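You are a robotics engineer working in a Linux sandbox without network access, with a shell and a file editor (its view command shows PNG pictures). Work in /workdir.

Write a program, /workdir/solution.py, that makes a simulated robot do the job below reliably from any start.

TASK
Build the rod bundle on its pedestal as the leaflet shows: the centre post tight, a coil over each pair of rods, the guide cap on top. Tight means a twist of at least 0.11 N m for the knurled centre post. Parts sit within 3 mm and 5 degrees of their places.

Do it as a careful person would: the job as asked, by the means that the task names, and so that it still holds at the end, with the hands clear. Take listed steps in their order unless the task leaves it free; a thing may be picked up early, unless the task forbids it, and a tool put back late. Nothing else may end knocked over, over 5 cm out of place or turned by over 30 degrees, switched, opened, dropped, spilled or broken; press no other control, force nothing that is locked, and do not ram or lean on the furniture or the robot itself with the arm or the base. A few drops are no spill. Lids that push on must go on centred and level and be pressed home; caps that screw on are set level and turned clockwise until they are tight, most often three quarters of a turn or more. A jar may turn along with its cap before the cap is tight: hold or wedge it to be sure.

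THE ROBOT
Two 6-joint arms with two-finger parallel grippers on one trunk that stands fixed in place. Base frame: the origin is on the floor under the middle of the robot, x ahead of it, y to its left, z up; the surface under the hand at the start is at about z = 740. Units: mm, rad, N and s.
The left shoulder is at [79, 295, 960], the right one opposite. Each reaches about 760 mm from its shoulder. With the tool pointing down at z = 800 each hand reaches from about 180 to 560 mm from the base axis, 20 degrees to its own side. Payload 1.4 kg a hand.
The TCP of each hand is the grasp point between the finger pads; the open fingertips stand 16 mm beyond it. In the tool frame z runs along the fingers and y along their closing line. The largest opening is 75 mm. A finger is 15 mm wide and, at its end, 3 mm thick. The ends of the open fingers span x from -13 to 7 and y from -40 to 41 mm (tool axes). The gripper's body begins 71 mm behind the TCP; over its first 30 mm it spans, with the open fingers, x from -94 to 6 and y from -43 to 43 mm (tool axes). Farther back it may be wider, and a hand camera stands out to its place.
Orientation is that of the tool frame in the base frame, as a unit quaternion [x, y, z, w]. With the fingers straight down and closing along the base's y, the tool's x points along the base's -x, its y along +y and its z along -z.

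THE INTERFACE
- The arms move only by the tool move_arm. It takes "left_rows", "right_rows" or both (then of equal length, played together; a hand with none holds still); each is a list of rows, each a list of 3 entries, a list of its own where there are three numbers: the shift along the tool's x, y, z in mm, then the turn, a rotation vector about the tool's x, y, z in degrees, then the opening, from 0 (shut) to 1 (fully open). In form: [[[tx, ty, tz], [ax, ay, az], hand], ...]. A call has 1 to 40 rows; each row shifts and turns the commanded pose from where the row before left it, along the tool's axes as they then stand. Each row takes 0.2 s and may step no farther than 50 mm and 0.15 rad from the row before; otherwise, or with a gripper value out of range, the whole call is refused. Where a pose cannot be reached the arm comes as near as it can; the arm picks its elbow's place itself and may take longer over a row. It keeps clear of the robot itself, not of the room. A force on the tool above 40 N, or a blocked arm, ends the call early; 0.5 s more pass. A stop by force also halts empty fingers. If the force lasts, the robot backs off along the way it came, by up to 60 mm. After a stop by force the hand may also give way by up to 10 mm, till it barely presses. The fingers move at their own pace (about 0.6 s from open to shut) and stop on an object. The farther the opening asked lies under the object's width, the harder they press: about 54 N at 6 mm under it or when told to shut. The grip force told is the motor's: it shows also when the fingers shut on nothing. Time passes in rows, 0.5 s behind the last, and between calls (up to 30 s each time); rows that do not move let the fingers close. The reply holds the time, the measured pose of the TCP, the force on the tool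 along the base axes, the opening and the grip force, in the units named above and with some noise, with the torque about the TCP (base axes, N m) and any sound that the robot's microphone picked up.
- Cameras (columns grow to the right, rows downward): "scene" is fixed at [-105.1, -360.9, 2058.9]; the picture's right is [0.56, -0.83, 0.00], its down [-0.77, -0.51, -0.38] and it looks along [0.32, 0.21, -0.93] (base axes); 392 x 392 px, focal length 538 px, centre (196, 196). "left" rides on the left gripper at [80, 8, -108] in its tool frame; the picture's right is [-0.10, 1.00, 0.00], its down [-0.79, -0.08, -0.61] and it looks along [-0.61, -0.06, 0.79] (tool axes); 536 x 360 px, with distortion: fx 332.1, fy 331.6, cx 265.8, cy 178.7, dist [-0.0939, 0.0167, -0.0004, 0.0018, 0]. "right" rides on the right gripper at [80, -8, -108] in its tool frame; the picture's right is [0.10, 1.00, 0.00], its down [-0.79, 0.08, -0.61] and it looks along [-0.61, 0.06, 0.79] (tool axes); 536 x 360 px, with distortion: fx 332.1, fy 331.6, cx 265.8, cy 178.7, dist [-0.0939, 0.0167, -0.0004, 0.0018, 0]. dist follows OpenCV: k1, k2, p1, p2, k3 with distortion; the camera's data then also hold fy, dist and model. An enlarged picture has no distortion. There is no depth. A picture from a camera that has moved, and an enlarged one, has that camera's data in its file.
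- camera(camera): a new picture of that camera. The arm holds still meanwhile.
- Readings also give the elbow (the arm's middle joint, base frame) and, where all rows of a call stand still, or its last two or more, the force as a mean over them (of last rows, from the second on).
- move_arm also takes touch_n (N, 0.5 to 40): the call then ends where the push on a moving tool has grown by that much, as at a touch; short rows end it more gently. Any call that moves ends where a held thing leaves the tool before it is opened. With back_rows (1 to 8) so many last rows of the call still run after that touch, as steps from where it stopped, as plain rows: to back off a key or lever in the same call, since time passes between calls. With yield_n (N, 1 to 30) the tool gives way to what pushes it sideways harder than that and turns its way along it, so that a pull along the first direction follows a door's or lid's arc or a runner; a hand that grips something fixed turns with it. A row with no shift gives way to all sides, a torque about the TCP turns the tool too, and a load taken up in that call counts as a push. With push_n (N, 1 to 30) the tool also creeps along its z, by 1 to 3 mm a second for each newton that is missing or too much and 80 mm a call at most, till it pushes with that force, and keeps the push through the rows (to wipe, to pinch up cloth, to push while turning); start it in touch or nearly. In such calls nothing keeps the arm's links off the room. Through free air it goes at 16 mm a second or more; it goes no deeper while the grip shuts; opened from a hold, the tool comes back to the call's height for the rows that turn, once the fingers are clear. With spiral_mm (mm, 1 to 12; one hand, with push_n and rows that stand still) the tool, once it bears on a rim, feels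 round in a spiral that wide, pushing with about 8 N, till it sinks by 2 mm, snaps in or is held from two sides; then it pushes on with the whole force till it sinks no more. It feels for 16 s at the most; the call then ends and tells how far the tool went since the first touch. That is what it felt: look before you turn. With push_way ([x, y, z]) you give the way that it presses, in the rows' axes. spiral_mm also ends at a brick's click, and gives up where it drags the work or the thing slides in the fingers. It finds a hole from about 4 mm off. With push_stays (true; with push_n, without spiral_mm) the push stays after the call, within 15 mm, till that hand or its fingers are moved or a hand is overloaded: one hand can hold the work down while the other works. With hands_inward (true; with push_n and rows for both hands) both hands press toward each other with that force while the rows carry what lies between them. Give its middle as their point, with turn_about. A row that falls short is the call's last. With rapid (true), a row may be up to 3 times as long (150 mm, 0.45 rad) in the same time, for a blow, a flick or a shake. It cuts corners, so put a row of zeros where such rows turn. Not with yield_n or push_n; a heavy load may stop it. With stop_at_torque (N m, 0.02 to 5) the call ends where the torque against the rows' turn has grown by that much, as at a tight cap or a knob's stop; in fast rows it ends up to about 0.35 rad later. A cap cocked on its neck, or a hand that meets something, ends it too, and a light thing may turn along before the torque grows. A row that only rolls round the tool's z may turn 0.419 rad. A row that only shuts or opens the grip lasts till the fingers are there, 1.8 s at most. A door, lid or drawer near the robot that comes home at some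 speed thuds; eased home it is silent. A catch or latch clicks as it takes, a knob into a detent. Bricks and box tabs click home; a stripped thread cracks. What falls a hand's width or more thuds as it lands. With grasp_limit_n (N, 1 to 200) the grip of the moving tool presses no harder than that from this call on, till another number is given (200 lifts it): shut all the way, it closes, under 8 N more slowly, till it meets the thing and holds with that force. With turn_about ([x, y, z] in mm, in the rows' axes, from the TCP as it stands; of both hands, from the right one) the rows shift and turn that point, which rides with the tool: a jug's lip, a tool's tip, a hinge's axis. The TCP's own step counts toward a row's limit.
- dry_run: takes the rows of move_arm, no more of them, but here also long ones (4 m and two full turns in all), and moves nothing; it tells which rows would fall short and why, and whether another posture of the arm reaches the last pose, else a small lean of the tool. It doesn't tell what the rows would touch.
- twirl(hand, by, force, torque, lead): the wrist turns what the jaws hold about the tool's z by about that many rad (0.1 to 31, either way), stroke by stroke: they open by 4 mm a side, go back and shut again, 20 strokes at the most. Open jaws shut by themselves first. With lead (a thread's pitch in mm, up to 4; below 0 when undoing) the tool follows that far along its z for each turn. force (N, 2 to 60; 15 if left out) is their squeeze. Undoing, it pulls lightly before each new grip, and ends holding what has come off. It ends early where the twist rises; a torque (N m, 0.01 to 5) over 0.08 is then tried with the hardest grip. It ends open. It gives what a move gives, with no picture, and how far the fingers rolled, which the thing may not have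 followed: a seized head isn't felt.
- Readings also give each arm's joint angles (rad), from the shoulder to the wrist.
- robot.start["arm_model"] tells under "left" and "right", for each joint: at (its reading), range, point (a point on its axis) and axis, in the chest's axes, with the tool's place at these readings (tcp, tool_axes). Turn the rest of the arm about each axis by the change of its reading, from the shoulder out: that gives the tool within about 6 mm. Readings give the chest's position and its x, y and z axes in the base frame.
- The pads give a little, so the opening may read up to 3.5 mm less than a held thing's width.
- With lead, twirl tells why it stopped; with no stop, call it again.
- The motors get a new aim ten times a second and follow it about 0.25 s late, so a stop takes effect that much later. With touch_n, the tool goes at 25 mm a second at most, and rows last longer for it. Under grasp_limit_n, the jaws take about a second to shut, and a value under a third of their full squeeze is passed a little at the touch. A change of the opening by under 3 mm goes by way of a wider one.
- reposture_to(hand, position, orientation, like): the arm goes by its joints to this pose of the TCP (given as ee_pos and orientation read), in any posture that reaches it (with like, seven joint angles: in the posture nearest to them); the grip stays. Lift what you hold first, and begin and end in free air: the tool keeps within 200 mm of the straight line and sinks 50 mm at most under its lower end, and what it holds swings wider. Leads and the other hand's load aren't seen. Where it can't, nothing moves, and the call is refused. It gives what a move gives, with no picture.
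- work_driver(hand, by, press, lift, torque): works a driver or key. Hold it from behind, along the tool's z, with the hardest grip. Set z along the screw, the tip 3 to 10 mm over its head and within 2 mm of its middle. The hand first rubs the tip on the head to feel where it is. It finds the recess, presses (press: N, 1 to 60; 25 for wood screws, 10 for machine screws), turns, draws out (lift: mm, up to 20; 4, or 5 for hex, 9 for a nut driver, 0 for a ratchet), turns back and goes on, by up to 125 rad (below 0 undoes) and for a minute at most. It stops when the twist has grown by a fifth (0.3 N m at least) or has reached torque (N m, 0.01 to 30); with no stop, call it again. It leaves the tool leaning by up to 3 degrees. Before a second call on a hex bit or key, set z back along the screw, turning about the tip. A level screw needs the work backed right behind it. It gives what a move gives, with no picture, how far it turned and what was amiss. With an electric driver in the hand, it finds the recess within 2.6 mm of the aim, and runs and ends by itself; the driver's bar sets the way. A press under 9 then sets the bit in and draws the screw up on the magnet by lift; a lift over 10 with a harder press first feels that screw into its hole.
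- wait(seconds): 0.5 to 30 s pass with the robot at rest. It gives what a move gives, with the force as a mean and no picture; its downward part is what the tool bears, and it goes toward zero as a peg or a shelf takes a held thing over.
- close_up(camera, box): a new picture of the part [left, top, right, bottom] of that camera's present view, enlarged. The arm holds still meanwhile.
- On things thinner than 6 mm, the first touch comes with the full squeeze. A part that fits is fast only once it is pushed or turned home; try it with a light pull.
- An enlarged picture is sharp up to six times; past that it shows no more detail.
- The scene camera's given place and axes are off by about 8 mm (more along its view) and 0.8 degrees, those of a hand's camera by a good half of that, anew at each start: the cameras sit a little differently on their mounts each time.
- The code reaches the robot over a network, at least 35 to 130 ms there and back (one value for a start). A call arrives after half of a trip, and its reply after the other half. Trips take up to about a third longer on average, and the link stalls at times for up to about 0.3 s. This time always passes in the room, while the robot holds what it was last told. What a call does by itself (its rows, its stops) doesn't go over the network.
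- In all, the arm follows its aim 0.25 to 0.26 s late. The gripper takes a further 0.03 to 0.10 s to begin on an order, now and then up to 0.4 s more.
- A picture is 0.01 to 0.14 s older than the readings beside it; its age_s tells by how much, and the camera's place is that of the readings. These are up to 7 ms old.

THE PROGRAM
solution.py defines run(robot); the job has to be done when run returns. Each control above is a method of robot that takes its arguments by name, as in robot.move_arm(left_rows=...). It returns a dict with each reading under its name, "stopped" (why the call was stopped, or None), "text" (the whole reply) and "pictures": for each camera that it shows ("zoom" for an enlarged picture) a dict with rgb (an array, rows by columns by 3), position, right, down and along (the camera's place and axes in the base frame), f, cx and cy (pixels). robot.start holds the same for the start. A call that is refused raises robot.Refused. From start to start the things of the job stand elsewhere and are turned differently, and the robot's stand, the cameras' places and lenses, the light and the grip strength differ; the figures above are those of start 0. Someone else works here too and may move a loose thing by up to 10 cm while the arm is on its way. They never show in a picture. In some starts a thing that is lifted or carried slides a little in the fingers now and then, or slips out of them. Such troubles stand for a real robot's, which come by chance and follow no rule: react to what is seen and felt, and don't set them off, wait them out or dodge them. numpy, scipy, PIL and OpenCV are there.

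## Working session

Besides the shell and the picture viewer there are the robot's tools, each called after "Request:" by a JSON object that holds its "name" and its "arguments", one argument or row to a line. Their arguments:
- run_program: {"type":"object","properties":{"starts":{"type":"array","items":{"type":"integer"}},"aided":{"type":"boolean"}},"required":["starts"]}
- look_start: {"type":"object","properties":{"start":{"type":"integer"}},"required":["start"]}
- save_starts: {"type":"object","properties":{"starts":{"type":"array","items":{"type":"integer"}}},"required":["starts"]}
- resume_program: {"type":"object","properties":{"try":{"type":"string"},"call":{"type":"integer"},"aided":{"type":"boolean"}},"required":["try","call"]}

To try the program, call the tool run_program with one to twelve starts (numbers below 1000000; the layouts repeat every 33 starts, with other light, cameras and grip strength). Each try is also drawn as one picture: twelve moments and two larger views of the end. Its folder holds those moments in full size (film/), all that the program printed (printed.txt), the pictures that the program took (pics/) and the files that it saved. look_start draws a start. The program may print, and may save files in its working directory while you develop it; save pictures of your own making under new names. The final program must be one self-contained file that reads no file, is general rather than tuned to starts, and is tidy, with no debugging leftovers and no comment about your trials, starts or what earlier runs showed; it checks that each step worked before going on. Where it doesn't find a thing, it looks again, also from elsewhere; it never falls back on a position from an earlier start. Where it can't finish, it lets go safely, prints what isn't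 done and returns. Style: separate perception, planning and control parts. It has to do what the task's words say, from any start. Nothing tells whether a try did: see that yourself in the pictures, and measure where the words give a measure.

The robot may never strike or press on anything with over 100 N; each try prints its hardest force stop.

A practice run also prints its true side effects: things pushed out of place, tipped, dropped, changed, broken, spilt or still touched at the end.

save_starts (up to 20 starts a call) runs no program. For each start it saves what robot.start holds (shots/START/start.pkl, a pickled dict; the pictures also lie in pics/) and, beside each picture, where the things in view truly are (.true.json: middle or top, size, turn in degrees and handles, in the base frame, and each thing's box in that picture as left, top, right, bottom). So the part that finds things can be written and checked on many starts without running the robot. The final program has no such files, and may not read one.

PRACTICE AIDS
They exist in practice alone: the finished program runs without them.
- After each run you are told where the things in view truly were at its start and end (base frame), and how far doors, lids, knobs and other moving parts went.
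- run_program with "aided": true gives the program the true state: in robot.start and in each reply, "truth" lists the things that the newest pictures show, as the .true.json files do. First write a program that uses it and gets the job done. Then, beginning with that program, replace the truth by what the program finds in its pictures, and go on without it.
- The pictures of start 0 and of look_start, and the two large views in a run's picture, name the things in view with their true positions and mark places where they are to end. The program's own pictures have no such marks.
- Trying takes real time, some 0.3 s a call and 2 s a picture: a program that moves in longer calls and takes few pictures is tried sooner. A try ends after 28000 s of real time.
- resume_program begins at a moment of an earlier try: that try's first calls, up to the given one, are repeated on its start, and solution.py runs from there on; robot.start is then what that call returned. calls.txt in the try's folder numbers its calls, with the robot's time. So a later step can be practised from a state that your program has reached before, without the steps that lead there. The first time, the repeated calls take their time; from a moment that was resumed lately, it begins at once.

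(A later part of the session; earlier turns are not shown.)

```bash
cd /workdir; wc -l src/*.py; cat src/a_geometry.py src/b_shapes.py
```

```text
  105 src/a_geometry.py
  384 src/b_shapes.py
  128 src/c_robot.py
  134 src/d_vision.py
  229 src/e_finding.py
  262 src/f_planning.py
  157 src/g_control.py
  261 src/h_job.py
 1660 total
"""Builds the rod bundle on its pedestal: collar, centre post, eight rods, four coils, guide cap.

The file has six parts: geometry, models of the things and of the robot, perception, planning,
control, and the job itself.  Lengths are in mm, angles in rad, poses are 4 x 4 matrices.
"""
from copy import copy
from dataclasses import dataclass, replace

import cv2
import numpy as np
from scipy.optimize import least_squares
from scipy.spatial.transform import Rotation

# =====================================================================================
# Geometry
# =====================================================================================
DEG = np.pi / 180
UP = np.array([0.0, 0.0, 1.0])
TABLE_Z = 740.0


def pose(R, p=(0, 0, 0)):
    R, p = np.asarray(R, float), np.asarray(p, float)
    T = np.zeros(np.broadcast_shapes(R.shape[:-2], p.shape[:-1]) + (4, 4))
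    T[..., :3, :3], T[..., :3, 3], T[..., 3, 3] = R, p, 1
    return T


def shift(p):
    return pose(np.eye(3), p)


def rise(height):
    return shift(np.multiply.outer(height, UP))


def turn(axis, angle):
    i, j = {"x": (1, 2), "y": (2, 0), "z": (0, 1)}[axis]
    T = np.zeros(np.shape(angle) + (4, 4)) + np.eye(4)
    T[..., i, i] = T[..., j, j] = np.cos(angle)
    T[..., j, i], T[..., i, j] = np.sin(angle), -np.sin(angle)
    return T


def inverse(T):
    R = np.swapaxes(T[..., :3, :3], -1, -2)
    return pose(R, -(R @ T[..., :3, 3:])[..., 0])


def apply(T, P):
    """Points P (..., 3) carried by one pose, or points (n, 3) carried by each of many poses."""
    moved = np.asarray(P, float) @ np.swapaxes(T[..., :3, :3], -1, -2)
    return moved + (T[:3, 3] if T.ndim == 2 else T[..., None, :3, 3])


def twist(x):
    """The pose for a shift x[:3] and a rotation vector x[3:]."""
    return pose(Rotation.from_rotvec(x[..., 3:]).as_matrix(), x[..., :3])


def untwist(T):
    return np.concatenate([T[..., :3, 3], Rotation.from_matrix(T[..., :3, :3]).as_rotvec()], -1)


def unit(v):
    v = np.asarray(v, float)
    return v / (np.linalg.norm(v, axis=-1, keepdims=True) + 1e-12)


def distance(a, b):
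    return np.linalg.norm(np.subtract(a, b), axis=-1)


def angle_between(a, b):
    return np.arccos(np.clip((unit(a) * unit(b)).sum(-1), -1, 1))


def aligning(a, b):
    """The smallest rotation that takes direction a to direction b."""
    return twist(np.r_[0, 0, 0, unit(np.cross(a, b)) * angle_between(a, b)])


def turned_about(T, rotation, point):
    return shift(point) @ rotation @ shift(-np.asarray(point)) @ T


def spread(T, mm, degrees, frame=None):
    """Covariance of a twist of T, from deviations along and about the axes of another frame.

    Without a frame, these are the world's axes at T's origin."""
    between = inverse(T) @ (shift(T[:3, 3]) if frame is None else frame)
    R = between[:3, :3]
    A = np.block([[R, np.cross(between[:3, 3], R.T).T], [np.zeros((3, 3)), R]])
    A = A * np.r_[np.ones(3) * mm, np.ones(3) * degrees * DEG]
    return A @ A.T


def grid(*axes):
    """All combinations of the given values, one flat array for each."""
    return [a.ravel() for a in np.meshgrid(*axes, indexing="ij")]


def hand_down(yaw, pitch):
    """Fingers down, then leaning by pitch toward the direction yaw; the camera is on the other side."""
    return turn("z", yaw) @ turn("y", np.pi - pitch)


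# =====================================================================================
# Models of the things
# =====================================================================================
# An edge sample is a row of nine numbers: the point, the outward normal of the plane through the
# edge and the eye, and the way the colour changes outward (zero where any change will do).
ANY, BRIGHTER, LESS_RED, LESS_BLUE = np.array([(0, 0, 0), (1 / 3, 1 / 3, 1 / 3), (-0.7, 0.7, 0), (0.5, 0.5, -1)])


def edge_samples(P, tangent, outward, eye, change):
    normal = unit(np.cross(tangent, P - eye))
    normal *= np.where((normal * outward).sum(-1) < 0, -1, 1)[:, None]
    return np.c_[P, normal, np.tile(change, (len(P), 1))]


def circle(radius, centre, count):
    a = (np.arange(count) + 0.5) * 2 * np.pi / count
    return np.c_[np.cos(a), np.sin(a), 0 * a] * radius + centre


def ring_edge(radius, centre, count, eye, change=ANY, outward=None):
    radial = circle(1, (0, 0, 0), count)
    return edge_samples(radial * radius + centre, np.cross(UP, radial),
                        radial if outward is None else outward, eye, change)


def line_edge(a, b, outward, count, eye, change=ANY):
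    return edge_samples(np.linspace(a, b, count + 2)[1:-1], np.subtract(b, a), np.array(outward), eye, change)


def flank_edges(cone, eye, count, change=ANY, centre=(0, 0, 0)):
    """The two outlines of a cone (r0, z0, r1, z1) along z."""
    r0, z0, r1, z1 = cone
    x, y, z = eye - centre
    cosine = (r0 + (r1 - r0) / (z1 - z0) * (z - z0)) / (np.hypot(x, y) + 1e-9)
    edges = [np.zeros((0, 9))]
    for side in (1, -1) if abs(cosine) < 0.95 else ():
        a = np.arctan2(y, x) + side * np.arccos(cosine)
        out = np.array([np.cos(a), np.sin(a), 0])
        edges.append(line_edge(out * r0 + UP * z0 + centre, out * r1 + UP * z1 + centre, out, count, eye, change))
    return np.vstack(edges)


def box_edges(centre, half, eye, count, change):
    """The outline of a box."""
    edges = []
    for along, (u, v) in enumerate(((1, 2), (0, 2), (0, 1))):
        for a, b in ((1, 1), (1, -1), (-1, 1), (-1, -1)):
            out = a * np.eye(3)[u] + b * np.eye(3)[v]
            middle, reach = centre + out * half, np.eye(3)[along] * half
            if ((eye - middle)[u] * a > 0) != ((eye - middle)[v] * b > 0):
                edges.append(line_edge(middle - reach, middle + reach, out, count, eye, change))
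    return np.vstack(edges)


def joined_distance(*outside):
    """Signed distance to the common part of solids whose faces meet squarely."""
    outside = np.array(outside)
    return np.linalg.norm(np.maximum(outside, 0), axis=0) + np.minimum(outside.max(0), 0)


def box_distance(P, centre, half):
    return joined_distance(*np.moveaxis(abs(P - centre) - half, -1, 0))


def box_corners(centre, half):
    return np.stack(grid(*[(-1, 1)] * 3), -1) * half + centre


def resting(yaws, tilts=(0,), headings=(0,)):
    yaw, tilt, heading = grid(yaws, tilts, headings)
    return turn("z", heading * DEG) @ turn("y", tilt * DEG) @ turn("z", yaw * DEG)


# The holes for the rods, pair by pair, and the middles of the pairs.
PAIR_RADIUS, PAIR_HALF = 28.37, 9.77
QUARTERS = turn("z", np.arange(4) * np.pi / 2)
HOLES = apply(QUARTERS, [(PAIR_RADIUS, -PAIR_HALF, 0), (PAIR_RADIUS, PAIR_HALF, 0)]).reshape(8, 3)


PAD = np.array([1.0, 0.0, 8.0])  # the middle of the finger pads in the tool's frame


@dataclass(frozen=True)
class Grip:
    """A way to hold a thing: the pads at a height on its axis, the hand at any of these angles to it."""

    height: float
    width: float
    cost: float = 0.0
    spins: range = range(0, 360, 15)
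    pitches: range = range(-30, 91, 10)
    depth: float = 8.0  # how far the fingertips reach past the axis

    def frames(self):
        """Poses of the tool in the thing's frame."""
        spin, pitch = grid(self.spins, self.pitches)
        return rise(self.height) @ hand_down(spin * DEG, pitch * DEG) @ shift((-PAD[0], 0, self.depth - 16))


class Shape:
    """A kind of thing in its own frame.  By default it is a stack of cones along z."""

    name = colour = ""
    cones = rims = ()
    postures = resting((0,))      # how it is mostly found
    upsets = np.zeros((0, 4, 4))  # how else it may have come to rest
    spins = (0,)                  # turns about z that the outline doesn't tell apart
    blur = 0.05                   # how far its edges may lie from the model's
    weight = 0.0                  # in N
    grips = ()
    alike = resting((0,))         # turns that leave it the same
    entry = 0.0                   # how far above its seat it first meets what it goes into or onto
    drops = (0,)                  # how far it may be left to slide home by itself
    foot = np.zeros(3)            # the point that meets first

    def __init__(self):
        self.pieces = self.convex_pieces()
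        self.corners = np.vstack(self.pieces)
        self.middle = (self.corners.min(0) + self.corners.max(0)) / 2
        self.size = 2 * distance(self.corners, self.middle).max()

    def convex_pieces(self):
        return [np.vstack([circle(r0, UP * z0, 24), circle(r1, UP * z1, 24)]) for r0, z0, r1, z1 in self.cones]

    def standing(self, posture, floor):
        """The pose in this posture that has its middle over the origin and its lowest point at floor."""
        T = posture @ shift(-self.middle)
        return rise(floor - apply(T, self.corners)[:, 2].min()) @ T

    def spheres(self, T):
        """Small spheres over the surface, for the thing at pose T."""
        points = np.vstack([circle(np.interp(z, (z0, z1), (r0, r1)), UP * z, int(4 + r0 / 1.5))
                            for r0, z0, r1, z1 in self.cones for z in np.linspace(z0, z1, int(2 + (z1 - z0) / 9))])
        return np.c_[apply(T, points), np.full(len(points), 0.5)]

    def distance(self, P):
        r, z = np.hypot(P[..., 0], P[..., 1]), P[..., 2]
        return np.min([joined_distance(r - np.interp(z, (z0, z1), (r0, r1)), np.maximum(z0 - z, z - z1))
                       for r0, z0, r1, z1 in self.cones], axis=0)

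    def edges(self, eye):
        edges = [ring_edge(r, UP * z, int(16 + 1.5 * r), eye) for r, z in self.rims]
        edges += [flank_edges(cone, eye, int((cone[3] - cone[1]) / 3)) for cone in self.cones]
        return np.vstack(edges)


class Pedestal(Shape):
    """Origin in the middle of the plate's top."""

    name, colour = "pedestal", "cream"
    RADIUS, PLATE, HEIGHT = 82.0, 8.0, 32.0
    SOCKET, SOCKET_HEIGHT, BORE, SCREW, SCREW_AT = 24.25, 10.0, 15.55, 3.9, 56.3
    cones = ((RADIUS, -PLATE, RADIUS, 0),)
    spins = range(-45, 45, 15)

    def convex_pieces(self):
        return super().convex_pieces() + [circle(60, -UP * self.HEIGHT, 12)]

    def socket(self):
        return UP * self.SOCKET_HEIGHT / 2, np.array([self.SOCKET, self.SOCKET, self.SOCKET_HEIGHT / 2])

    def distance(self, P):
        plate = joined_distance(np.hypot(P[..., 0], P[..., 1]) - self.RADIUS, P[..., 2])
        hollow = self.BORE - abs(P[..., :2]).max(-1)
        return np.minimum(plate, np.maximum(box_distance(P, *self.socket()), hollow))

    def edges(self, eye):
        top = ring_edge(self.RADIUS, (0, 0, 0), 100, eye)
        under = ring_edge(self.RADIUS, -UP * self.PLATE, 100, eye)
        facing = (top[:, :3] * (eye - top[:, :3])).sum(1) > 0
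        edges = [top[~facing], under[facing], box_edges(*self.socket(), eye, 10, BRIGHTER)]
        for Q in QUARTERS:
            edges.append(ring_edge(self.SCREW, Q[:3, 0] * self.SCREW_AT, 12, eye, BRIGHTER))
            edges.append(line_edge(*apply(Q, [(self.BORE, -self.BORE, 0), (self.BORE, self.BORE, 0)]),
                                   -Q[:3, 0], 6, eye, BRIGHTER))
        return np.vstack(edges)


class Rack(Shape):
    """The block that the rods stand in; origin in the middle of its top."""

    name, colour = "rack", "cream"
    HALF = np.array([42.0, 78.0, 9.0])
    HOLE, DEPTH = 4.7, 16.0
    PLACES = np.stack(grid((-22.0,  22.0), (-57.0, -19.0, 19.0, 57.0), (0.0,)), -1)
    postures = resting(range(-90, 90, 10))

    def convex_pieces(self):
        return [box_corners(-UP * self.HALF, self.HALF)]

    def distance(self, P):
        return box_distance(P, -UP * self.HALF, self.HALF)

    def edges(self, eye):
        return box_edges(-UP * self.HALF, self.HALF, eye, 16, ANY)


class Leaflet(Shape):
    """The leaning sheet with the room under it; origin in the middle of its lower edge."""

    name, colour = "leaflet", "white"
    WIDTH, LENGTH, FOOT, SLOPE = 420.0, 308.0, 175.0, unit((0.5, 0, 0.866))

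    def sheet(self, across, up):
        return np.outer(across, (0, 1, 0)) + np.outer(up, self.SLOPE)

    def convex_pieces(self):
        sheet = self.sheet(*grid((-self.WIDTH / 2, self.WIDTH / 2), (0, self.LENGTH)))
        return [sheet, box_corners((self.FOOT / 2, 0, 2), np.array([self.FOOT / 2, self.WIDTH / 2, 2]))]

    def distance(self, P):
        return joined_distance(P @ np.cross(self.SLOPE, (0, 1, 0)), abs(P[..., 1]) - self.WIDTH / 2,
                               P[..., 2] - self.LENGTH * self.SLOPE[2], P[..., 0] - 200)


class Collar(Shape):
    """Origin in the middle of the disc's top.  The square foot counts as round."""

    name, colour = "collar", "white"
    DISC, FOOT, HUB, STUD, HOLE = 24.0, 9.0, 20.0, 32.0, 5.0
    cones = ((14, -DISC - FOOT, 14, -DISC), (44, -DISC, 44, 0), (12, 0, 12, HUB), (4, HUB, 4, STUD))
    rims = ((44, 0), (44, -DISC), (12, HUB), (3, STUD))
    postures = np.vstack([resting((0,)), resting((0,), (15,), range(0, 360, 60))])
    upsets = resting((0,), (90, 144), range(0, 360, 20))
    spins = range(-45, 45, 9)
    weight = 4.5
    grips, alike, entry, foot = (Grip(13, 24),), QUARTERS, FOOT, -UP * (DISC + FOOT)

    def edges(self, eye):
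        return np.vstack([super().edges(eye)] + [ring_edge(self.HOLE, c, 12, eye, BRIGHTER) for c in HOLES])


class Cap(Shape):
    """Origin in the middle of the disc's top."""

    name, colour = "cap", "black"
    DISC, HOLE = 8.0, 5.0
    cones = ((39, -DISC, 39, 0), (7, 0, 7, 9.5), (12, 9.5, 12, 24.5), (12, 24.5, 10.5, 26))
    rims = ((39, 0), (39, -DISC), (12, 9.5), (10.5, 26))
    postures = np.vstack([resting((0,)), resting((0,), (10,), range(0, 360, 90))])
    upsets = resting((0,), (137, 180), range(0, 360, 20))
    spins = range(-45, 45, 9)
    grips, alike, entry, foot = (Grip(16, 24),), QUARTERS, 16.0, -UP * DISC

    def edges(self, eye):
        return np.vstack([super().edges(eye)] + [ring_edge(self.HOLE, c, 12, eye) for c in HOLES])


class Post(Shape):
    """Origin in the middle of the underside."""

    name, colour = "post", "brass"
    LENGTH, THREAD, LEAD = 64.0, 5.0, 1.25
    LOOSE = 38.0  # an opening at which the fingers swing freely round it
    cones = ((11, 0, 11, 26), (11, 26, 5, 30), (5, 30, 5, 61), (8, 61, 8, LENGTH))
    rims = ((11, 0), (11, 26), (8, 61), (8, LENGTH - 0.7))
    postures = np.vstack([resting((0,)), resting((0,), (60, 94), range(0, 360, 15))])
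    weight = 1.0
    grips, alike, entry = (Grip(17, 22), Grip(14, 22, 1, depth=5), Grip(45, 10, 3)), resting(range(0, 360, 15)), 7.0


class Rod(Shape):
    """Origin in the middle of the lower end; the blue nose is at the top."""

    name, colour = "rod", "rod"
    RADIUS, LENGTH, NOSE, TAPER, TIP = 3.7, 120.0, 100.0, 113.0, 1.5
    cones = ((RADIUS, 0, RADIUS, TAPER), (RADIUS, TAPER, TIP, LENGTH))
    upsets = resting((0,), (75, 90), range(0, 360, 6))
    blur = 0.15
    grips, alike, entry, drops = (Grip(100, 2 * RADIUS),), resting(range(0, 360, 15)), 22.0, (0, 8)

    def edges(self, eye):
        return np.vstack([flank_edges((self.RADIUS, 0, self.RADIUS, self.NOSE), eye, 24),
                          flank_edges((self.RADIUS, self.NOSE, self.RADIUS, self.TAPER), eye, 5, LESS_BLUE),
                          flank_edges((self.RADIUS, self.TAPER, self.TIP, self.LENGTH), eye, 4, LESS_BLUE),
                          ring_edge(self.TIP, UP * self.LENGTH, 12, eye, LESS_BLUE, UP),
                          ring_edge(self.RADIUS, UP * self.NOSE, 20, eye, LESS_BLUE, -UP),
                          ring_edge(self.RADIUS, (0, 0, 0), 24, eye)])


class Coil(Shape):
    """A flat tube along z, wide along y; origin in its middle."""

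    name, colour = "coil", "copper"
    OUTER, INNER, HALF = 9.75, 6.0, 17.0
    postures = np.vstack([resting(range(0, 180, 12)), resting((0,), (90,), range(0, 180, 12))])
    upsets = resting((90,), (90,), range(0, 180, 12))
    blur = 0.3
    grips = tuple(Grip(height, width, cost, spins, range(-180, 180, 10), depth)
                  for width, spins in ((39, range(0, 360, 180)), (19.5, range(90, 360, 180)))
                  for height, depth, cost in ((7, 8, 0), (0, 5, 1)))
    alike, entry, drops, foot = resting((0, 180), (0, 180)), 98.0, (0, 8, 16, 24, 32, 42), -UP * HALF

    def outline(self, radius, z):
        ring = circle(radius, UP * z, 24)
        return ring + np.outer(np.sign(ring[:, 1]), (0, PAIR_HALF, 0))

    def convex_pieces(self):
        return [np.vstack([self.outline(self.OUTER, z) for z in (-self.HALF, self.HALF)])]

    def spheres(self, T):
        points = np.vstack([self.outline(self.OUTER, z)[::2] for z in np.linspace(-self.HALF, self.HALF, 4)])
        return np.c_[apply(T, points), np.full(len(points), 0.5)]

    def distance(self, P):
        r = np.hypot(P[..., 0], np.maximum(abs(P[..., 1]) - PAIR_HALF, 0))
        return joined_distance(np.maximum(r - self.OUTER, self.INNER - r), abs(P[..., 2]) - self.HALF)

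    def rim(self, radius, z, eye, change):
        edges = []
        for side in (1, -1):
            end = ring_edge(radius, (0, side * PAIR_HALF, z), 28, eye, change)
            edges += [end[side * end[:, 1] > PAIR_HALF],
                      line_edge((side * radius, -PAIR_HALF, z), (side * radius, PAIR_HALF, z), (side, 0, 0), 8,
                                eye, change)]
        return np.vstack(edges)

    def edges(self, eye):
        edges = []
        for side in (1, -1):
            rim = self.rim(self.OUTER, side * self.HALF, eye, LESS_RED)
            behind = rim[:, None, :3] + unit(rim[:, :3] - eye)[:, None] * [[1], [3], [6]]
            flanks = flank_edges((self.OUTER, -self.HALF, self.OUTER, self.HALF), eye, 10, LESS_RED,
                                 (0, side * PAIR_HALF, 0))
            edges += [rim[(self.distance(behind) > -0.15).all(1)], flanks[side * flanks[:, 1] > PAIR_HALF]]
        return np.vstack(edges + [self.rim(self.INNER, np.sign(eye[2]) * self.HALF, eye, BRIGHTER)])


class Fingertips(Shape):
    """The outlines of the two finger ends as the hand's own camera sees them, in the tool's frame."""

    def __init__(self, opening):
        self.opening = opening
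        super().__init__()

    def convex_pieces(self):
        return [box_corners(UP * 8, (6, self.opening / 2, 8))]

    def distance(self, P):
        return np.ones(P.shape[:-1])

    def edges(self, eye):
        (z0, back0, front0, thick0), (z1, back1, front1, thick1) = Gripper.CUTS[:2]
        edges = []
        for side in (1, -1):
            pad = side * self.opening / 2
            tip = (front0, pad + side * thick0, z0)
            x0, x1 = (back0, back1) if side * (pad - eye[1]) > 0 else (front0, front1)
            edges += [line_edge((front0, pad, z0), tip, UP, 4, eye, BRIGHTER),
                      line_edge(tip, (front1, pad + side * thick1, z1), (0, side, 0), 10, eye, BRIGHTER),
                      line_edge((x0, pad, z0), (x1, pad, z1), (0, -side, 0), 10, eye, BRIGHTER)]
        return np.vstack(edges)


PEDESTAL, RACK, LEAFLET = Pedestal(), Rack(), Leaflet()
COLLAR, POST, ROD, COIL, CAP = Collar(), Post(), Rod(), Coil(), Cap()


@dataclass(eq=False)
class Thing:
    """One thing with its pose, the covariance of a twist of that pose, and how well it matched a picture."""

    shape: Shape
    pose: np.ndarray
    cov: np.ndarray = None
    score: float = 0.0
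    fitted: bool = False     # it is in its place for good
    inspected: bool = False  # it has been seen from close by

    @property
    def middle(self):
        return apply(self.pose, self.shape.middle)

    @property
    def tilt(self):
        return angle_between(self.pose[:3, 2], UP)

    def pieces(self):
        return [apply(self.pose, piece) for piece in self.shape.pieces]

    def distance(self, P):
        return self.shape.distance(apply(inverse(self.pose), P))
```

```bash
cd /workdir; cat src/c_robot.py src/d_vision.py
```

```text
# =====================================================================================
# Model of the robot
# =====================================================================================
class Kinematics:
    """One arm: the ideal linkage that the readings follow, and the true one as calibrated."""

    SHOULDER, UPPER_ARM, FOREARM, WRIST, TCP = 20.0, 264.0, (-60.0, 0.0, 245.0), 74.0, (44.0, 0.0, 166.3)
    LOW = np.array([-2.58, -1.53, 0.36, -1.53, 0.04, -2.05])
    HIGH = np.array([3.01, 2.05, 3.05, 1.53, 3.10, 2.05])
    MASSES = ((1, 1.2, (0, 0, 132)), (2, 0.9, (-50, 0, 120)), (3, 0.45, (0, 0, 50)),
              (4, 0.35, (0, 0, 20)), (5, 0.7, (10, 0, 70)))
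    # Expected size of the errors: joint offsets, sag per N m, place of the base, place of the tool.
    ERROR_SIZE = np.r_[[2.5 * DEG] * 6, np.array([0.01, 0.15, 0.2, 0.6, 0.6, 0.6]) * DEG,
                       12, 4, 5, np.array([0.4, 1.2, 0.1]) * DEG, [1.5] * 3, [0.5 * DEG] * 3]

    def __init__(self, side):
        self.sign = 1.0 if side == "right" else -1.0
        self.base = np.array([60.0, -300.0 * self.sign, 960.0])
        self.errors = np.zeros(24)

    def links(self, q):
        """Frames of the six links and of the tool."""
        q = np.moveaxis(q, -1, 0)
        frames = [shift(self.base) @ turn("z", self.sign * q[0])]
        for offset, joint in (((self.SHOULDER, 0, 0), turn("y", q[1])),
                              ((0, 0, self.UPPER_ARM), turn("y", q[2])),
                              (self.FOREARM, turn("y", q[3])),
                              ((0, 0, self.WRIST), turn("x", self.sign * (q[4] - np.pi / 2))),
                              ((0, 0, 0), turn("z", self.sign * q[5])),
                              (self.TCP, np.eye(4))):
            frames.append(frames[-1] @ shift(offset) @ joint)
        return frames

    def ideal_tool(self, q):
        return self.links(q)[-1]

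    def ideal_joints(self, T):
        """Joint angles for a pose of the ideal linkage; out of reach, the elbow comes out straight."""
        wrist = T[..., :3, 3] - T[..., :3, :3] @ self.TCP - self.base
        swing = np.arctan2(wrist[..., 1], wrist[..., 0])
        R = turn("z", -swing) @ T
        pitch = (np.arctan2(R[..., 0, 2], R[..., 2, 2]) + 1) % (2 * np.pi) - 1
        lean = -np.arcsin(np.clip(R[..., 1, 2], -1, 1))
        roll = np.arctan2(R[..., 1, 0], R[..., 1, 1])
        x = np.hypot(wrist[..., 0], wrist[..., 1]) - self.SHOULDER - self.WRIST * np.sin(pitch)
        z = wrist[..., 2] - self.WRIST * np.cos(pitch)
        a, b = self.UPPER_ARM, np.linalg.norm(self.FOREARM)
        bend = np.arccos(np.clip((x * x + z * z - a * a - b * b) / (2 * a * b), -1, 1))
        shoulder = np.arctan2(x, z) - np.arctan2(b * np.sin(bend), a + b * np.cos(bend))
        elbow = bend + np.arctan2(-self.FOREARM[0], self.FOREARM[2])
        return np.stack([self.sign * swing, shoulder, elbow, pitch - shoulder - elbow,
                         np.pi / 2 + self.sign * lean, self.sign * roll], -1)

    def gravity_torque(self, q):
        frames, torque = self.links(q), np.zeros(np.shape(q))
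        for link, mass, centre in self.MASSES:
            place = frames[link][..., :3, :] @ np.r_[centre, 1]
            for joint, axis, sign in ((1, 1, 1), (2, 1, 1), (3, 1, 1), (4, 0, self.sign), (5, 2, self.sign)):
                if joint <= link:
                    moment = np.cross(place - frames[joint][..., :3, 3], -9.81e-3 * mass * UP)
                    torque[..., joint] += sign * (moment * frames[joint][..., :3, axis]).sum(-1)
        return torque

    def _ends(self):
        return turned_about(np.eye(4), twist(self.errors[12:18]), self.base), twist(self.errors[18:])

    def tool(self, q, torque=None):
        """Where the tool truly is at these readings."""
        torque = self.gravity_torque(q) if torque is None else torque
        base, tool = self._ends()
        return base @ self.ideal_tool(q + self.errors[:6] + self.errors[6:12] * torque) @ tool

    def joints(self, T):
        """The readings at which the tool truly is at T."""
        base, tool = self._ends()
        q = self.ideal_joints(inverse(base) @ T @ inverse(tool)) - self.errors[:6]
        return q - self.errors[6:12] * self.gravity_torque(q)

    def margin(self, q):
        """How far the joints are from their limits and the elbow from being straight."""
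        stretched = q[..., 2] + self.errors[2] - self.LOW[2]
        return np.minimum(np.minimum(q - self.LOW, self.HIGH - q).min(-1), stretched)


class Gripper:
    """The hand in the tool's frame: convex pieces for what it hides, spheres for what it may touch."""

    FULL = 75.0
    # Cuts through a finger: z, least x, greatest x, thickness.
    CUTS = np.array([(16, -3.7, 7, 2.85), (0, -17.8, 7.5, 5.35), (-12, -34, 7.5, 7.4), (-22, -51, 7.5, 11.5),
                     (-35, -94, 7.5, 16.5), (-58, -94, 7.5, 22)])

    def __init__(self, camera_place):
        finger = []
        for z in np.r_[16:-23:-3.8, -29:-59:-7]:
            low, high, thick = (np.interp(-z, -self.CUTS[:, 0], self.CUTS[:, k]) for k in (1, 2, 3))
            radius = min(thick / 2, 5.5)
            along = np.linspace(low + radius, high - radius, int((high - low) / max(3.5, 1.5 * radius)) + 1)
            finger += [(x, y, z, radius) for x in along for y in {radius, thick - radius}]
        self.finger = np.array(finger)
        body = [(x, y, z, 14) for x in np.linspace(-82, -5, 6) for y in np.linspace(-36, 36, 6) for z in (-72, -88)]
        body += [(-44, 0, z, 33) for z in (-105, -130, -155)]
        body += [(*(camera_place + (4, 0, -6)), 23)]
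        body += [(*p, 12) for p in np.linspace(camera_place + (0, 0, -12), (-10, 0, -110), 7)]
        self.body = np.array(body)

    def spheres(self, opening):
        finger = self.finger + (0, opening / 2, 0, 0)
        return np.vstack([finger, finger * (1, -1, 1, 1), self.body])

    def pieces(self, opening):
        pieces = [np.array([(x, y, z) for x in (-95, 8) for y in (-50, 50) for z in (-56, -95)])]
        for side in (1, -1):
            for cuts in zip(self.CUTS, self.CUTS[1:]):
                pieces.append(np.array([(x, side * (opening / 2 + y), z) for z, low, high, thick in cuts
                                        for x in (low, high) for y in (0, thick)]))
        return pieces


def arm_spheres(kinematics, q):
    """Spheres around the forearm and the wrist, for each row of joint angles."""
    frames = kinematics.links(q)
    along = [(2, (-60, 0, z), 40) for z in (0, 60, 120, 180, 245)] + [(3, (0, 0, 35), 42), (4, (0, 0, 0), 42)]
    centres = np.stack([frames[link][..., :3, :] @ np.r_[p, 1] for link, p, _ in along], -2)
    radii = np.broadcast_to([[r] for *_, r in along], centres.shape[:-1] + (1,))
    return np.concatenate([centres, radii], -1)


# =====================================================================================
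# Perception: pictures and the fitting of shapes to them
# =====================================================================================
def camera_pose(picture):
    axes = np.array([picture["right"], picture["down"], picture["along"]]).T
    return pose(Rotation.from_matrix(axes).as_matrix(), picture["position"])


class View:
    """An undistorted picture, the pose of its camera, and which of its pixels are hidden."""

    def __init__(self, picture, camera):
        self.image = cv2.GaussianBlur(picture["rgb"].astype(np.float32), (0, 0), 0.8)
        self.focal, self.centre = picture["f"], np.array([picture["cx"], picture["cy"]]) - 0.5
        self.camera = camera
        self.hidden = np.zeros(self.image.shape[:2], np.uint8)

    @property
    def eye(self):
        return self.camera[:3, 3]

    def project(self, P):
        local = apply(inverse(self.camera), P)
        return local[..., :2] / np.maximum(local[..., 2:], 1) * self.focal + self.centre

    def rays(self, pixels):
        flat = (np.asarray(pixels, float) - self.centre) / self.focal
        return unit(np.concatenate([flat, np.ones(flat.shape[:-1] + (1,))], -1)) @ self.camera[:3, :3].T

    def at_height(self, pixels, z):
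        rays = self.rays(pixels)
        return self.eye + rays * (z - self.eye[2]) / np.minimum(rays[..., 2:], -1e-3)

    def scale(self, point):
        """Pixels per mm at a point."""
        return self.focal / max(apply(inverse(self.camera), point)[2], 1)

    def silhouette(self, pieces):
        mask = np.zeros_like(self.hidden)
        for piece in pieces:
            outline = cv2.convexHull(np.int32(np.clip(self.project(piece), -2e4, 2e4) * 16))
            cv2.fillConvexPoly(mask, outline, 1, shift=4)
        return mask

    def without(self, pieces, border=2):
        """The same view, with what these convex pieces cover counted as hidden."""
        other = copy(self)
        other.hidden = self.hidden | cv2.dilate(self.silhouette(pieces), np.ones((2 * border + 1,) * 2, np.uint8))
        return other

    def patch(self, layer, point, mm, pixels):
        """A small square view around a point, and a layer of this picture as it lies in that view."""
        other, factor = copy(self), pixels / (mm * self.scale(point))
        offset = pixels / 2 - self.project(point) * factor
        other.focal, other.centre = self.focal * factor, self.centre * factor + offset
        other.hidden = np.zeros((pixels, pixels), np.uint8)
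        smooth = cv2.GaussianBlur(np.float32(layer), (0, 0), 0.4 / factor)
        return other, cv2.warpAffine(smooth, np.c_[np.eye(2) * factor, offset], (pixels, pixels))

    def lookup(self, layer, pixels, outside=0):
        x, y = np.moveaxis(np.rint(pixels).astype(int), -1, 0)
        rows, columns = layer.shape
        inside = (x > 2) & (x < columns - 3) & (y > 2) & (y < rows - 3)
        return np.where(inside, layer[y.clip(0, rows - 1), x.clip(0, columns - 1)], outside)

    def shows(self, P):
        return self.lookup(self.hidden, self.project(P), 1) == 0


def visible_edges(view, shape, T):
    eye = apply(inverse(T), view.eye)
    edges = shape.edges(eye)
    edges = edges[view.shows(apply(T, edges[:, :3]))]
    steps = np.r_[0.7, 1.5, 2.5, 4, 6, 8:60:3.0][:, None]
    toward_eye = edges[:, None, :3] + unit(eye - edges[:, :3])[:, None] * steps
    return edges[(shape.distance(toward_eye) > -0.12).all(1)]


def match_edges(view, T, edges, window):
    """Seeks each edge along its normal in the picture; gives the place, the normal and a weight."""
    pixels = view.project(apply(T, edges[:, :3]))
    normal = unit((edges[:, 3:6] @ (inverse(view.camera) @ T)[:3, :3].T)[:, :2])
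    offsets = np.arange(-window - 1, window + 1.01, 0.5)
    across = pixels[:, None] + normal[:, None] * offsets[:, None]
    along = normal[:, None, ::-1] * (-1.5, 1.5)
    profile = sum(cv2.remap(view.image, np.float32(across + k * along), None, cv2.INTER_CUBIC,
                            borderMode=cv2.BORDER_REPLICATE) for k in (-1, 0, 1)) / 3
    slope, offsets = profile[:, 2:] - profile[:, :-2], offsets[1:-1]
    strength = np.where(edges[:, 6:].any(1)[:, None], np.einsum("nkc,nc->nk", slope, edges[:, 6:]),
                        np.linalg.norm(slope, axis=2) / 1.7)
    before, middle, after = strength[:, :-2], strength[:, 1:-1], strength[:, 2:]
    peaks = np.where((middle >= after) & (middle > before), np.maximum(middle, 0), 0)
    best = np.arange(len(edges)), np.argmax(np.sqrt(peaks) * np.exp(-0.5 * (offsets[1:-1] / window) ** 2), 1)
    refinement = 0.25 * (before - after)[best] / np.minimum((before - 2 * middle + after)[best], -1e-6)
    found = pixels + normal * (offsets[1:-1][best[1]] + refinement.clip(-0.5, 0.5))[:, None]
    return found, normal, np.where(peaks[best] > 1.2, np.minimum(peaks[best] / 4, 1), 0)


def fit_edges(view, thing):
    """The thing as this view shows it: its edges fitted to the picture, under its pose as a prior.

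    The score is the share of its edges that were found.  A seventh unknown takes up the blur that
    makes all outlines look a little wider or narrower."""
    shape, T, swell = thing.shape, thing.pose, 0.0
    scale = view.scale(apply(T, shape.middle))
    prior = np.zeros((7, 7))
    prior[:6, :6], prior[6, 6] = np.linalg.inv(thing.cov), (0.25 + shape.blur * scale) ** -2
    doubt = np.sqrt(np.trace(thing.cov[:3, :3]) / 3 + np.trace(thing.cov[3:, 3:]) / 3 * (shape.size / 4) ** 2)
    widest = np.clip(2 * doubt * scale, 4, np.clip(shape.size * scale / 12, 4, 22))
    for window in np.r_[np.geomspace(widest, 2, 3 + int(widest / 5)), 2]:
        edges = visible_edges(view, shape, T)
        if len(edges) < 12:
            return Thing(shape, thing.pose, thing.cov)
        found, normal, weight = match_edges(view, T, edges, window)
        for tolerance in np.maximum(window / np.array([1, 1.75, 2.5]), 0.8):
            to_camera = inverse(view.camera) @ T
            P = apply(to_camera, edges[:, :3])
            error = ((found - view.project(apply(T, edges[:, :3]))) * normal).sum(1) - swell
            slope = np.c_[normal, -(normal * P[:, :2]).sum(1) / P[:, 2]] * view.focal / P[:, 2:] @ to_camera[:3, :3]
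            J = np.c_[slope, np.cross(edges[:, :3], slope), np.ones(len(P))]
            w = weight / (1 + (error / tolerance) ** 2) ** 2 / tolerance ** 2
            information = J.T @ (J * w[:, None]) + prior
            so_far = np.r_[untwist(inverse(thing.pose) @ T), swell]
            step = np.linalg.solve(information, J.T @ (w * error) - prior @ so_far)
            T, swell = T @ twist(step[:6]), swell + step[6]
    score = np.mean((weight > 0.3) & (abs(error) < 1.2))
    return Thing(shape, T, np.linalg.inv(information)[:6, :6], float(score))


def refit(view, thing, mm=0.7, degrees=0.5):
    """The thing as a further view shows it, given that it may seem to have moved by so much."""
    return fit_edges(view, Thing(thing.shape, thing.pose, thing.cov + spread(thing.pose, mm, degrees)))
```

```bash
cd /workdir; cat src/e_finding.py
```

```text
# =====================================================================================
# Perception: finding the things, and where the hands truly are
# =====================================================================================
def colour_features(image):
    """Red and blue against green, and brightness, all as logarithms."""
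    logs = np.log(image + 2)
    return logs[..., 0] - logs[..., 1], logs[..., 2] - logs[..., 1], logs.mean(-1)


class Palette:
    """Tells colours apart relative to the green table, as each camera has a cast of its own."""

    def __init__(self, views):
        red, blue, light = colour_features(np.vstack([view.image for view in views]))
        green = (red > -0.5) & (red < -0.12) & (blue > -0.3) & (blue < 0) & (light > 3.5)
        self.red, self.blue, self.light = (np.median(feature[green]) for feature in (red, blue, light))

    def masks(self, view):
        red, blue, light = colour_features(view.image)
        red, blue = red - self.red, blue - self.blue
        table = (np.hypot(red, blue) < 0.09) & (view.hidden == 0)
        light = light - (np.percentile(light[table], 70) if table.mean() > 0.03 else self.light)
        board = (blue > 0.33) & (blue < 0.7)
        copper = (red > 0.47) & (blue < -0.1)
        cream = (red > 0.17) & (red < 0.4) & (blue > -0.16) & (blue < 0.03) & (light > -0.25)
        near_copper = cv2.dilate(np.uint8(copper), np.ones((5, 5), np.uint8)) > 0
        masks = {"table": table, "copper": copper, "cream": cream, "blue": blue > 0.7,
                 "brass": (red > 0.15) & (blue < -0.16) & ~near_copper,
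                 "white": (red > 0.12) & (blue > 0.04) & (blue < 0.25) & (light > -0.4),
                 "black": (red > 0.08) & (blue > 0.03) & (blue < 0.36) & (light < -0.55),
                 "rod": ~table & ~board & ~copper & (light < 0.25)}
        return {name: mask & (view.hidden == 0) for name, mask in masks.items()}


def blob_places(view, mask, shape):
    """Middles of the patches of a mask that have about the size of this shape."""
    mask = cv2.morphologyEx(np.uint8(mask), cv2.MORPH_CLOSE, np.ones((3, 3), np.uint8))
    mask = cv2.morphologyEx(mask, cv2.MORPH_OPEN, np.ones((3, 3), np.uint8))
    _, _, stats, centres = cv2.connectedComponentsWithStats(mask)
    stand = shape.standing(shape.postures[0], TABLE_Z)
    places = []
    for area, centre in zip(stats[1:, cv2.CC_STAT_AREA], centres[1:]):
        place = view.at_height(centre, apply(stand, shape.middle)[2])
        if area > 12 and distance(place, view.eye) < 750:
            expected = view.silhouette(Thing(shape, shift(place * (1, 1, 0)) @ stand).pieces()).sum()
            if 0.2 * expected < area < 3.5 * expected:
                places.append(place)
    return places


def outline_guesses(view, mask, shape, place, postures, floors):
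    """For each posture, the pose near a place whose outline covers the mask best; the best first."""
    likely = np.where(view.hidden, 0, np.where(mask, 1, -0.7))
    patch, likely = view.patch(likely, place, 2.2 * shape.size, 110)
    guesses = []
    for posture in postures:
        for floor in floors:
            stand = shape.standing(posture, floor)
            height = apply(stand, shape.middle)[2]
            middle = patch.at_height((55, 55), height)
            outline = patch.silhouette(Thing(shape, shift(middle * (1, 1, 0)) @ stand).pieces())
            cover = cv2.matchTemplate(likely, np.float32(outline[20:90, 20:90]), cv2.TM_CCORR)
            _, best, _, corner = cv2.minMaxLoc(cover)
            middle = patch.at_height(np.add(corner, 35), height)
            guesses.append((best, best / max(outline.sum(), 1), shift(middle * (1, 1, 0)) @ stand))
    return sorted(guesses, key=lambda guess: -guess[0])


def recognise(view, mask, shape, place, postures, floors=(TABLE_Z + 4,), tries=4):
    """The best fit of a shape near a place; its score is for both edges and colour."""
    guesses = outline_guesses(view, mask, shape, place, postures, floors)
    if guesses[0][1] < 0.1:
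        return None
    fits = []
    for cover, _, T in guesses[:tries]:
        fit = fit_edges(view, Thing(shape, T, spread(T, (4, 4, 3 + len(floors)), 6)))
        fits.append((fit.score + cover / guesses[0][0], fit))
    best = max(fits, key=lambda entry: entry[0])[1]
    if len(shape.spins) > 1:
        turned = [best.pose @ turn("z", spin * DEG) for spin in shape.spins]
        best = max((fit_edges(view, Thing(shape, T, spread(T, 1.5, (3, 3, 8)))) for T in turned),
                   key=lambda fit: fit.score)
    outline = (view.silhouette(best.pieces()) > 0) & (view.hidden == 0)
    best.score *= min(1.0, mask[outline].sum() / (0.45 * outline.sum() + 1))
    return best


def find_fingertips(view, opening):
    """How far the fingers are shifted from where the camera's given place would have them."""
    shape = Fingertips(opening)
    edges = shape.edges(view.eye)
    shifts = shift(np.stack(grid(*[np.arange(-18, 18.1, 1.5)] * 3), -1))
    light = colour_features(view.image)[2]
    contrast = sum(side * view.lookup(light, view.project(apply(shifts, edges[:, :3] + side * edges[:, 3:6])))
                   for side in (1, -1))
    T = shifts[np.argmax(contrast.clip(-0.5, 0.5).mean(1))]
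    return fit_edges(view, Thing(shape, T, spread(T, 3, 0.01)))


def find_leaflet(views):
    """The leaflet's pose from pairs of a view and its masks: white within its border, table around it."""
    half, along = LEAFLET.WIDTH / 2, np.linspace(-0.9, 0.9, 13) * LEAFLET.WIDTH / 2
    heights = np.linspace(15, 200, 7)

    def border(gap):
        front = np.c_[0 * along - gap, along, 0 * along] if gap > 0 else LEAFLET.sheet(along, 0 * along - gap)
        return np.vstack([front, LEAFLET.sheet(*grid((-half - gap, half + gap), heights))])

    best = np.array([600.0, 0, 0])
    for steps, counts, gap in (((12, 20, 5 * DEG), (18, 15, 3), 14), ((3, 4, 1.25 * DEG), (6, 7, 4), 5)):
        x, y, yaw = grid(*[b + s * np.arange(-n, n + 1) for b, s, n in zip(best, steps, counts)])
        poses = shift(np.c_[x, y, 0 * x + TABLE_Z]) @ turn("z", yaw)
        inner, outer = apply(poses, border(-gap)), apply(poses, border(gap))
        votes = sum((view.lookup(masks["white"], view.project(inner)) & view.lookup(masks["table"], view.project(outer)))
                    .sum(1) for view, masks in views)
        winners = votes >= 0.95 * votes.max()
        best = np.array([x[winners].mean(), y[winners].mean(), yaw[winners].mean()])
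    return Thing(LEAFLET, shift((best[0], best[1], TABLE_Z)) @ turn("z", best[2]), fitted=True)


def table_bounds(views):
    """The least and greatest x and y at which the table is seen."""
    points = []
    for view, masks in views:
        solid = cv2.erode(np.uint8(masks["table"]), np.ones((7, 7), np.uint8))
        points.append(view.at_height(np.argwhere(solid[::3, ::3])[:, ::-1] * 3, TABLE_Z))
    return np.percentile(np.vstack(points)[:, :2], (0.1, 99.9), axis=0)


def update_stock(scene, views, counts):
    """Brings the loose things of the scene up to date with wide views, given as pairs with their masks."""
    backdrop = [box_corners(*scene.SHELF)] + [piece for thing in scene.things if thing.fitted for piece in thing.pieces()]
    views = [(view.without(backdrop, 4), masks) for view, masks in views]
    for shape, count in counts.items():
        places, near = [], 12 + shape.size / 4
        for view, masks in views:
            mask = masks[shape.colour] & (view.hidden == 0)
            places += [(view, mask, place) for place in blob_places(view, mask, shape) if scene.on_table(place)]
        for thing in scene.loose(shape):
            in_view = any(distance(view.eye, thing.middle) < 450 and view.shows(apply(thing.pose, shape.corners)).all()
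                          for view, _ in views)
            if in_view and all(distance(place[:2], thing.middle[:2]) > near for *_, place in places):
                scene.things.remove(thing)
        places.sort(key=lambda entry: -entry[0].shows(circle(shape.size / 2, entry[2], 12)).mean()
                    + distance(entry[0].eye, entry[2]) / 1000)
        tried = []
        for view, mask, place in places:
            known = [thing for thing in scene.loose(shape) if distance(place[:2], thing.middle[:2]) < near]
            if any(thing.score > 0.7 for thing in known) or sum(distance(place, old) < near for old in tried) > 1:
                continue
            tried.append(place)
            fit = recognise(view, mask, shape, place, shape.postures, tries=3)
            if fit and fit.score > 0.35:
                rivals = [fit] + [thing for thing in scene.loose(shape) if distance(fit.middle, thing.middle) < near]
                scene.things = [thing for thing in scene.things if thing not in rivals]
                scene.things.append(max(rivals, key=lambda thing: thing.score))
        for thing in sorted(scene.loose(shape), key=lambda thing: -thing.score)[count:]:
            scene.things.remove(thing)


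def pinched(shape, T, frame):
    """A part that was at T in the tool's frame, once the pads have squared and centred it."""
    point = apply(frame, PAD)
    T = turned_about(T, aligning(T[:3, 2], T[:3, 2] * (1, 0, 1)), apply(T, point))
    T = shift(-apply(T, point) * (0, 1, 0)) @ T
    return Thing(shape, T, spread(T, (1.5, 0.5, 1.0), (1.0, 2.5, 2.5), shift(PAD)))


def fit_held(view, tool, held):
    """The part in a hand, in the tool's frame.  Where it isn't as before, it is sought slid and swung."""
    T = tool @ held.pose
    loose = spread(T, (2, 0.5, 2), (1, 4, 3), tool @ shift(PAD))
    best = fit_edges(view, Thing(held.shape, T, held.cov + loose / 50))
    for reach in (0, 1) if best.score < 0.93 else ():
        if reach and best.score > 0.7:
            break
        slide, swing = grid(reach * np.arange(-15, 16, 5), reach * np.arange(-30, 31, 6)) if reach else ([0], [0])
        for s, a in zip(slide, swing):
            start = tool @ shift(PAD) @ turn("y", a * DEG) @ shift(-PAD) @ held.pose @ rise(float(s))
            fit = fit_edges(view, Thing(held.shape, start, loose))
            fit = fit_edges(view, Thing(held.shape, fit.pose, loose))
            if fit.score > best.score + 0.04:
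                best = fit
    return replace(best, pose=inverse(tool) @ best.pose)


@dataclass
class Sighting:
    """The pedestal as fitted in the frame of a tool, and the joint angles at the time."""

    kinematics: Kinematics
    joints: np.ndarray
    pedestal: Thing


def calibrate(sightings):
    """Fits the errors of the arms so that all sightings agree on a level pedestal; gives that pedestal."""
    groups = []
    first = sightings[0].kinematics.tool(sightings[0].joints) @ sightings[0].pedestal.pose
    start = np.r_[first[:2, 3], np.arctan2(first[1, 0], first[0, 0])]
    for kinematics in {sighting.kinematics: None for sighting in sightings}:
        own = [sighting for sighting in sightings if sighting.kinematics is kinematics]
        q = np.array([sighting.joints for sighting in own])
        seen, weights = [], []
        for sighting, tool in zip(own, kinematics.tool(q)):
            T = sighting.pedestal.pose
            quarter = QUARTERS[np.argmax((tool @ T @ QUARTERS)[:, :3, 0] @ first[:3, 0])]
            cov = sighting.pedestal.cov + spread(T, 0.35, 0.12)
            seen.append((T, inverse(quarter)))
            weights.append(np.linalg.cholesky(np.linalg.inv(cov)).T)
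        groups.append((kinematics, q, kinematics.gravity_torque(q), *np.swapaxes(seen, 0, 1), np.array(weights)))

    def pedestal_pose(x):
        return shift((x[0], x[1], TABLE_Z + PEDESTAL.HEIGHT)) @ turn("z", x[2])

    def residuals(x):
        parts = [x[3:]]
        for (kinematics, q, torque, seen, quarters, weights), errors in zip(groups, x[3:].reshape(-1, 24)):
            kinematics.errors = errors * kinematics.ERROR_SIZE
            miss = untwist(inverse(kinematics.tool(q, torque) @ seen) @ pedestal_pose(x) @ quarters)
            miss = np.einsum("nij,nj->ni", weights, miss)
            parts.append((miss / (1 + (miss ** 2).sum(1, keepdims=True) / 25) ** 0.25).ravel())
        return np.concatenate(parts)

    x = least_squares(residuals, np.r_[start, np.zeros(24 * len(groups))], x_scale="jac").x
    misfit = np.sqrt(np.mean(residuals(x)[len(x) - 3:] ** 2))
    return Thing(PEDESTAL, pedestal_pose(x), spread(pedestal_pose(x), 0.3, 0.1), 1 / max(misfit, 1), fitted=True)
```

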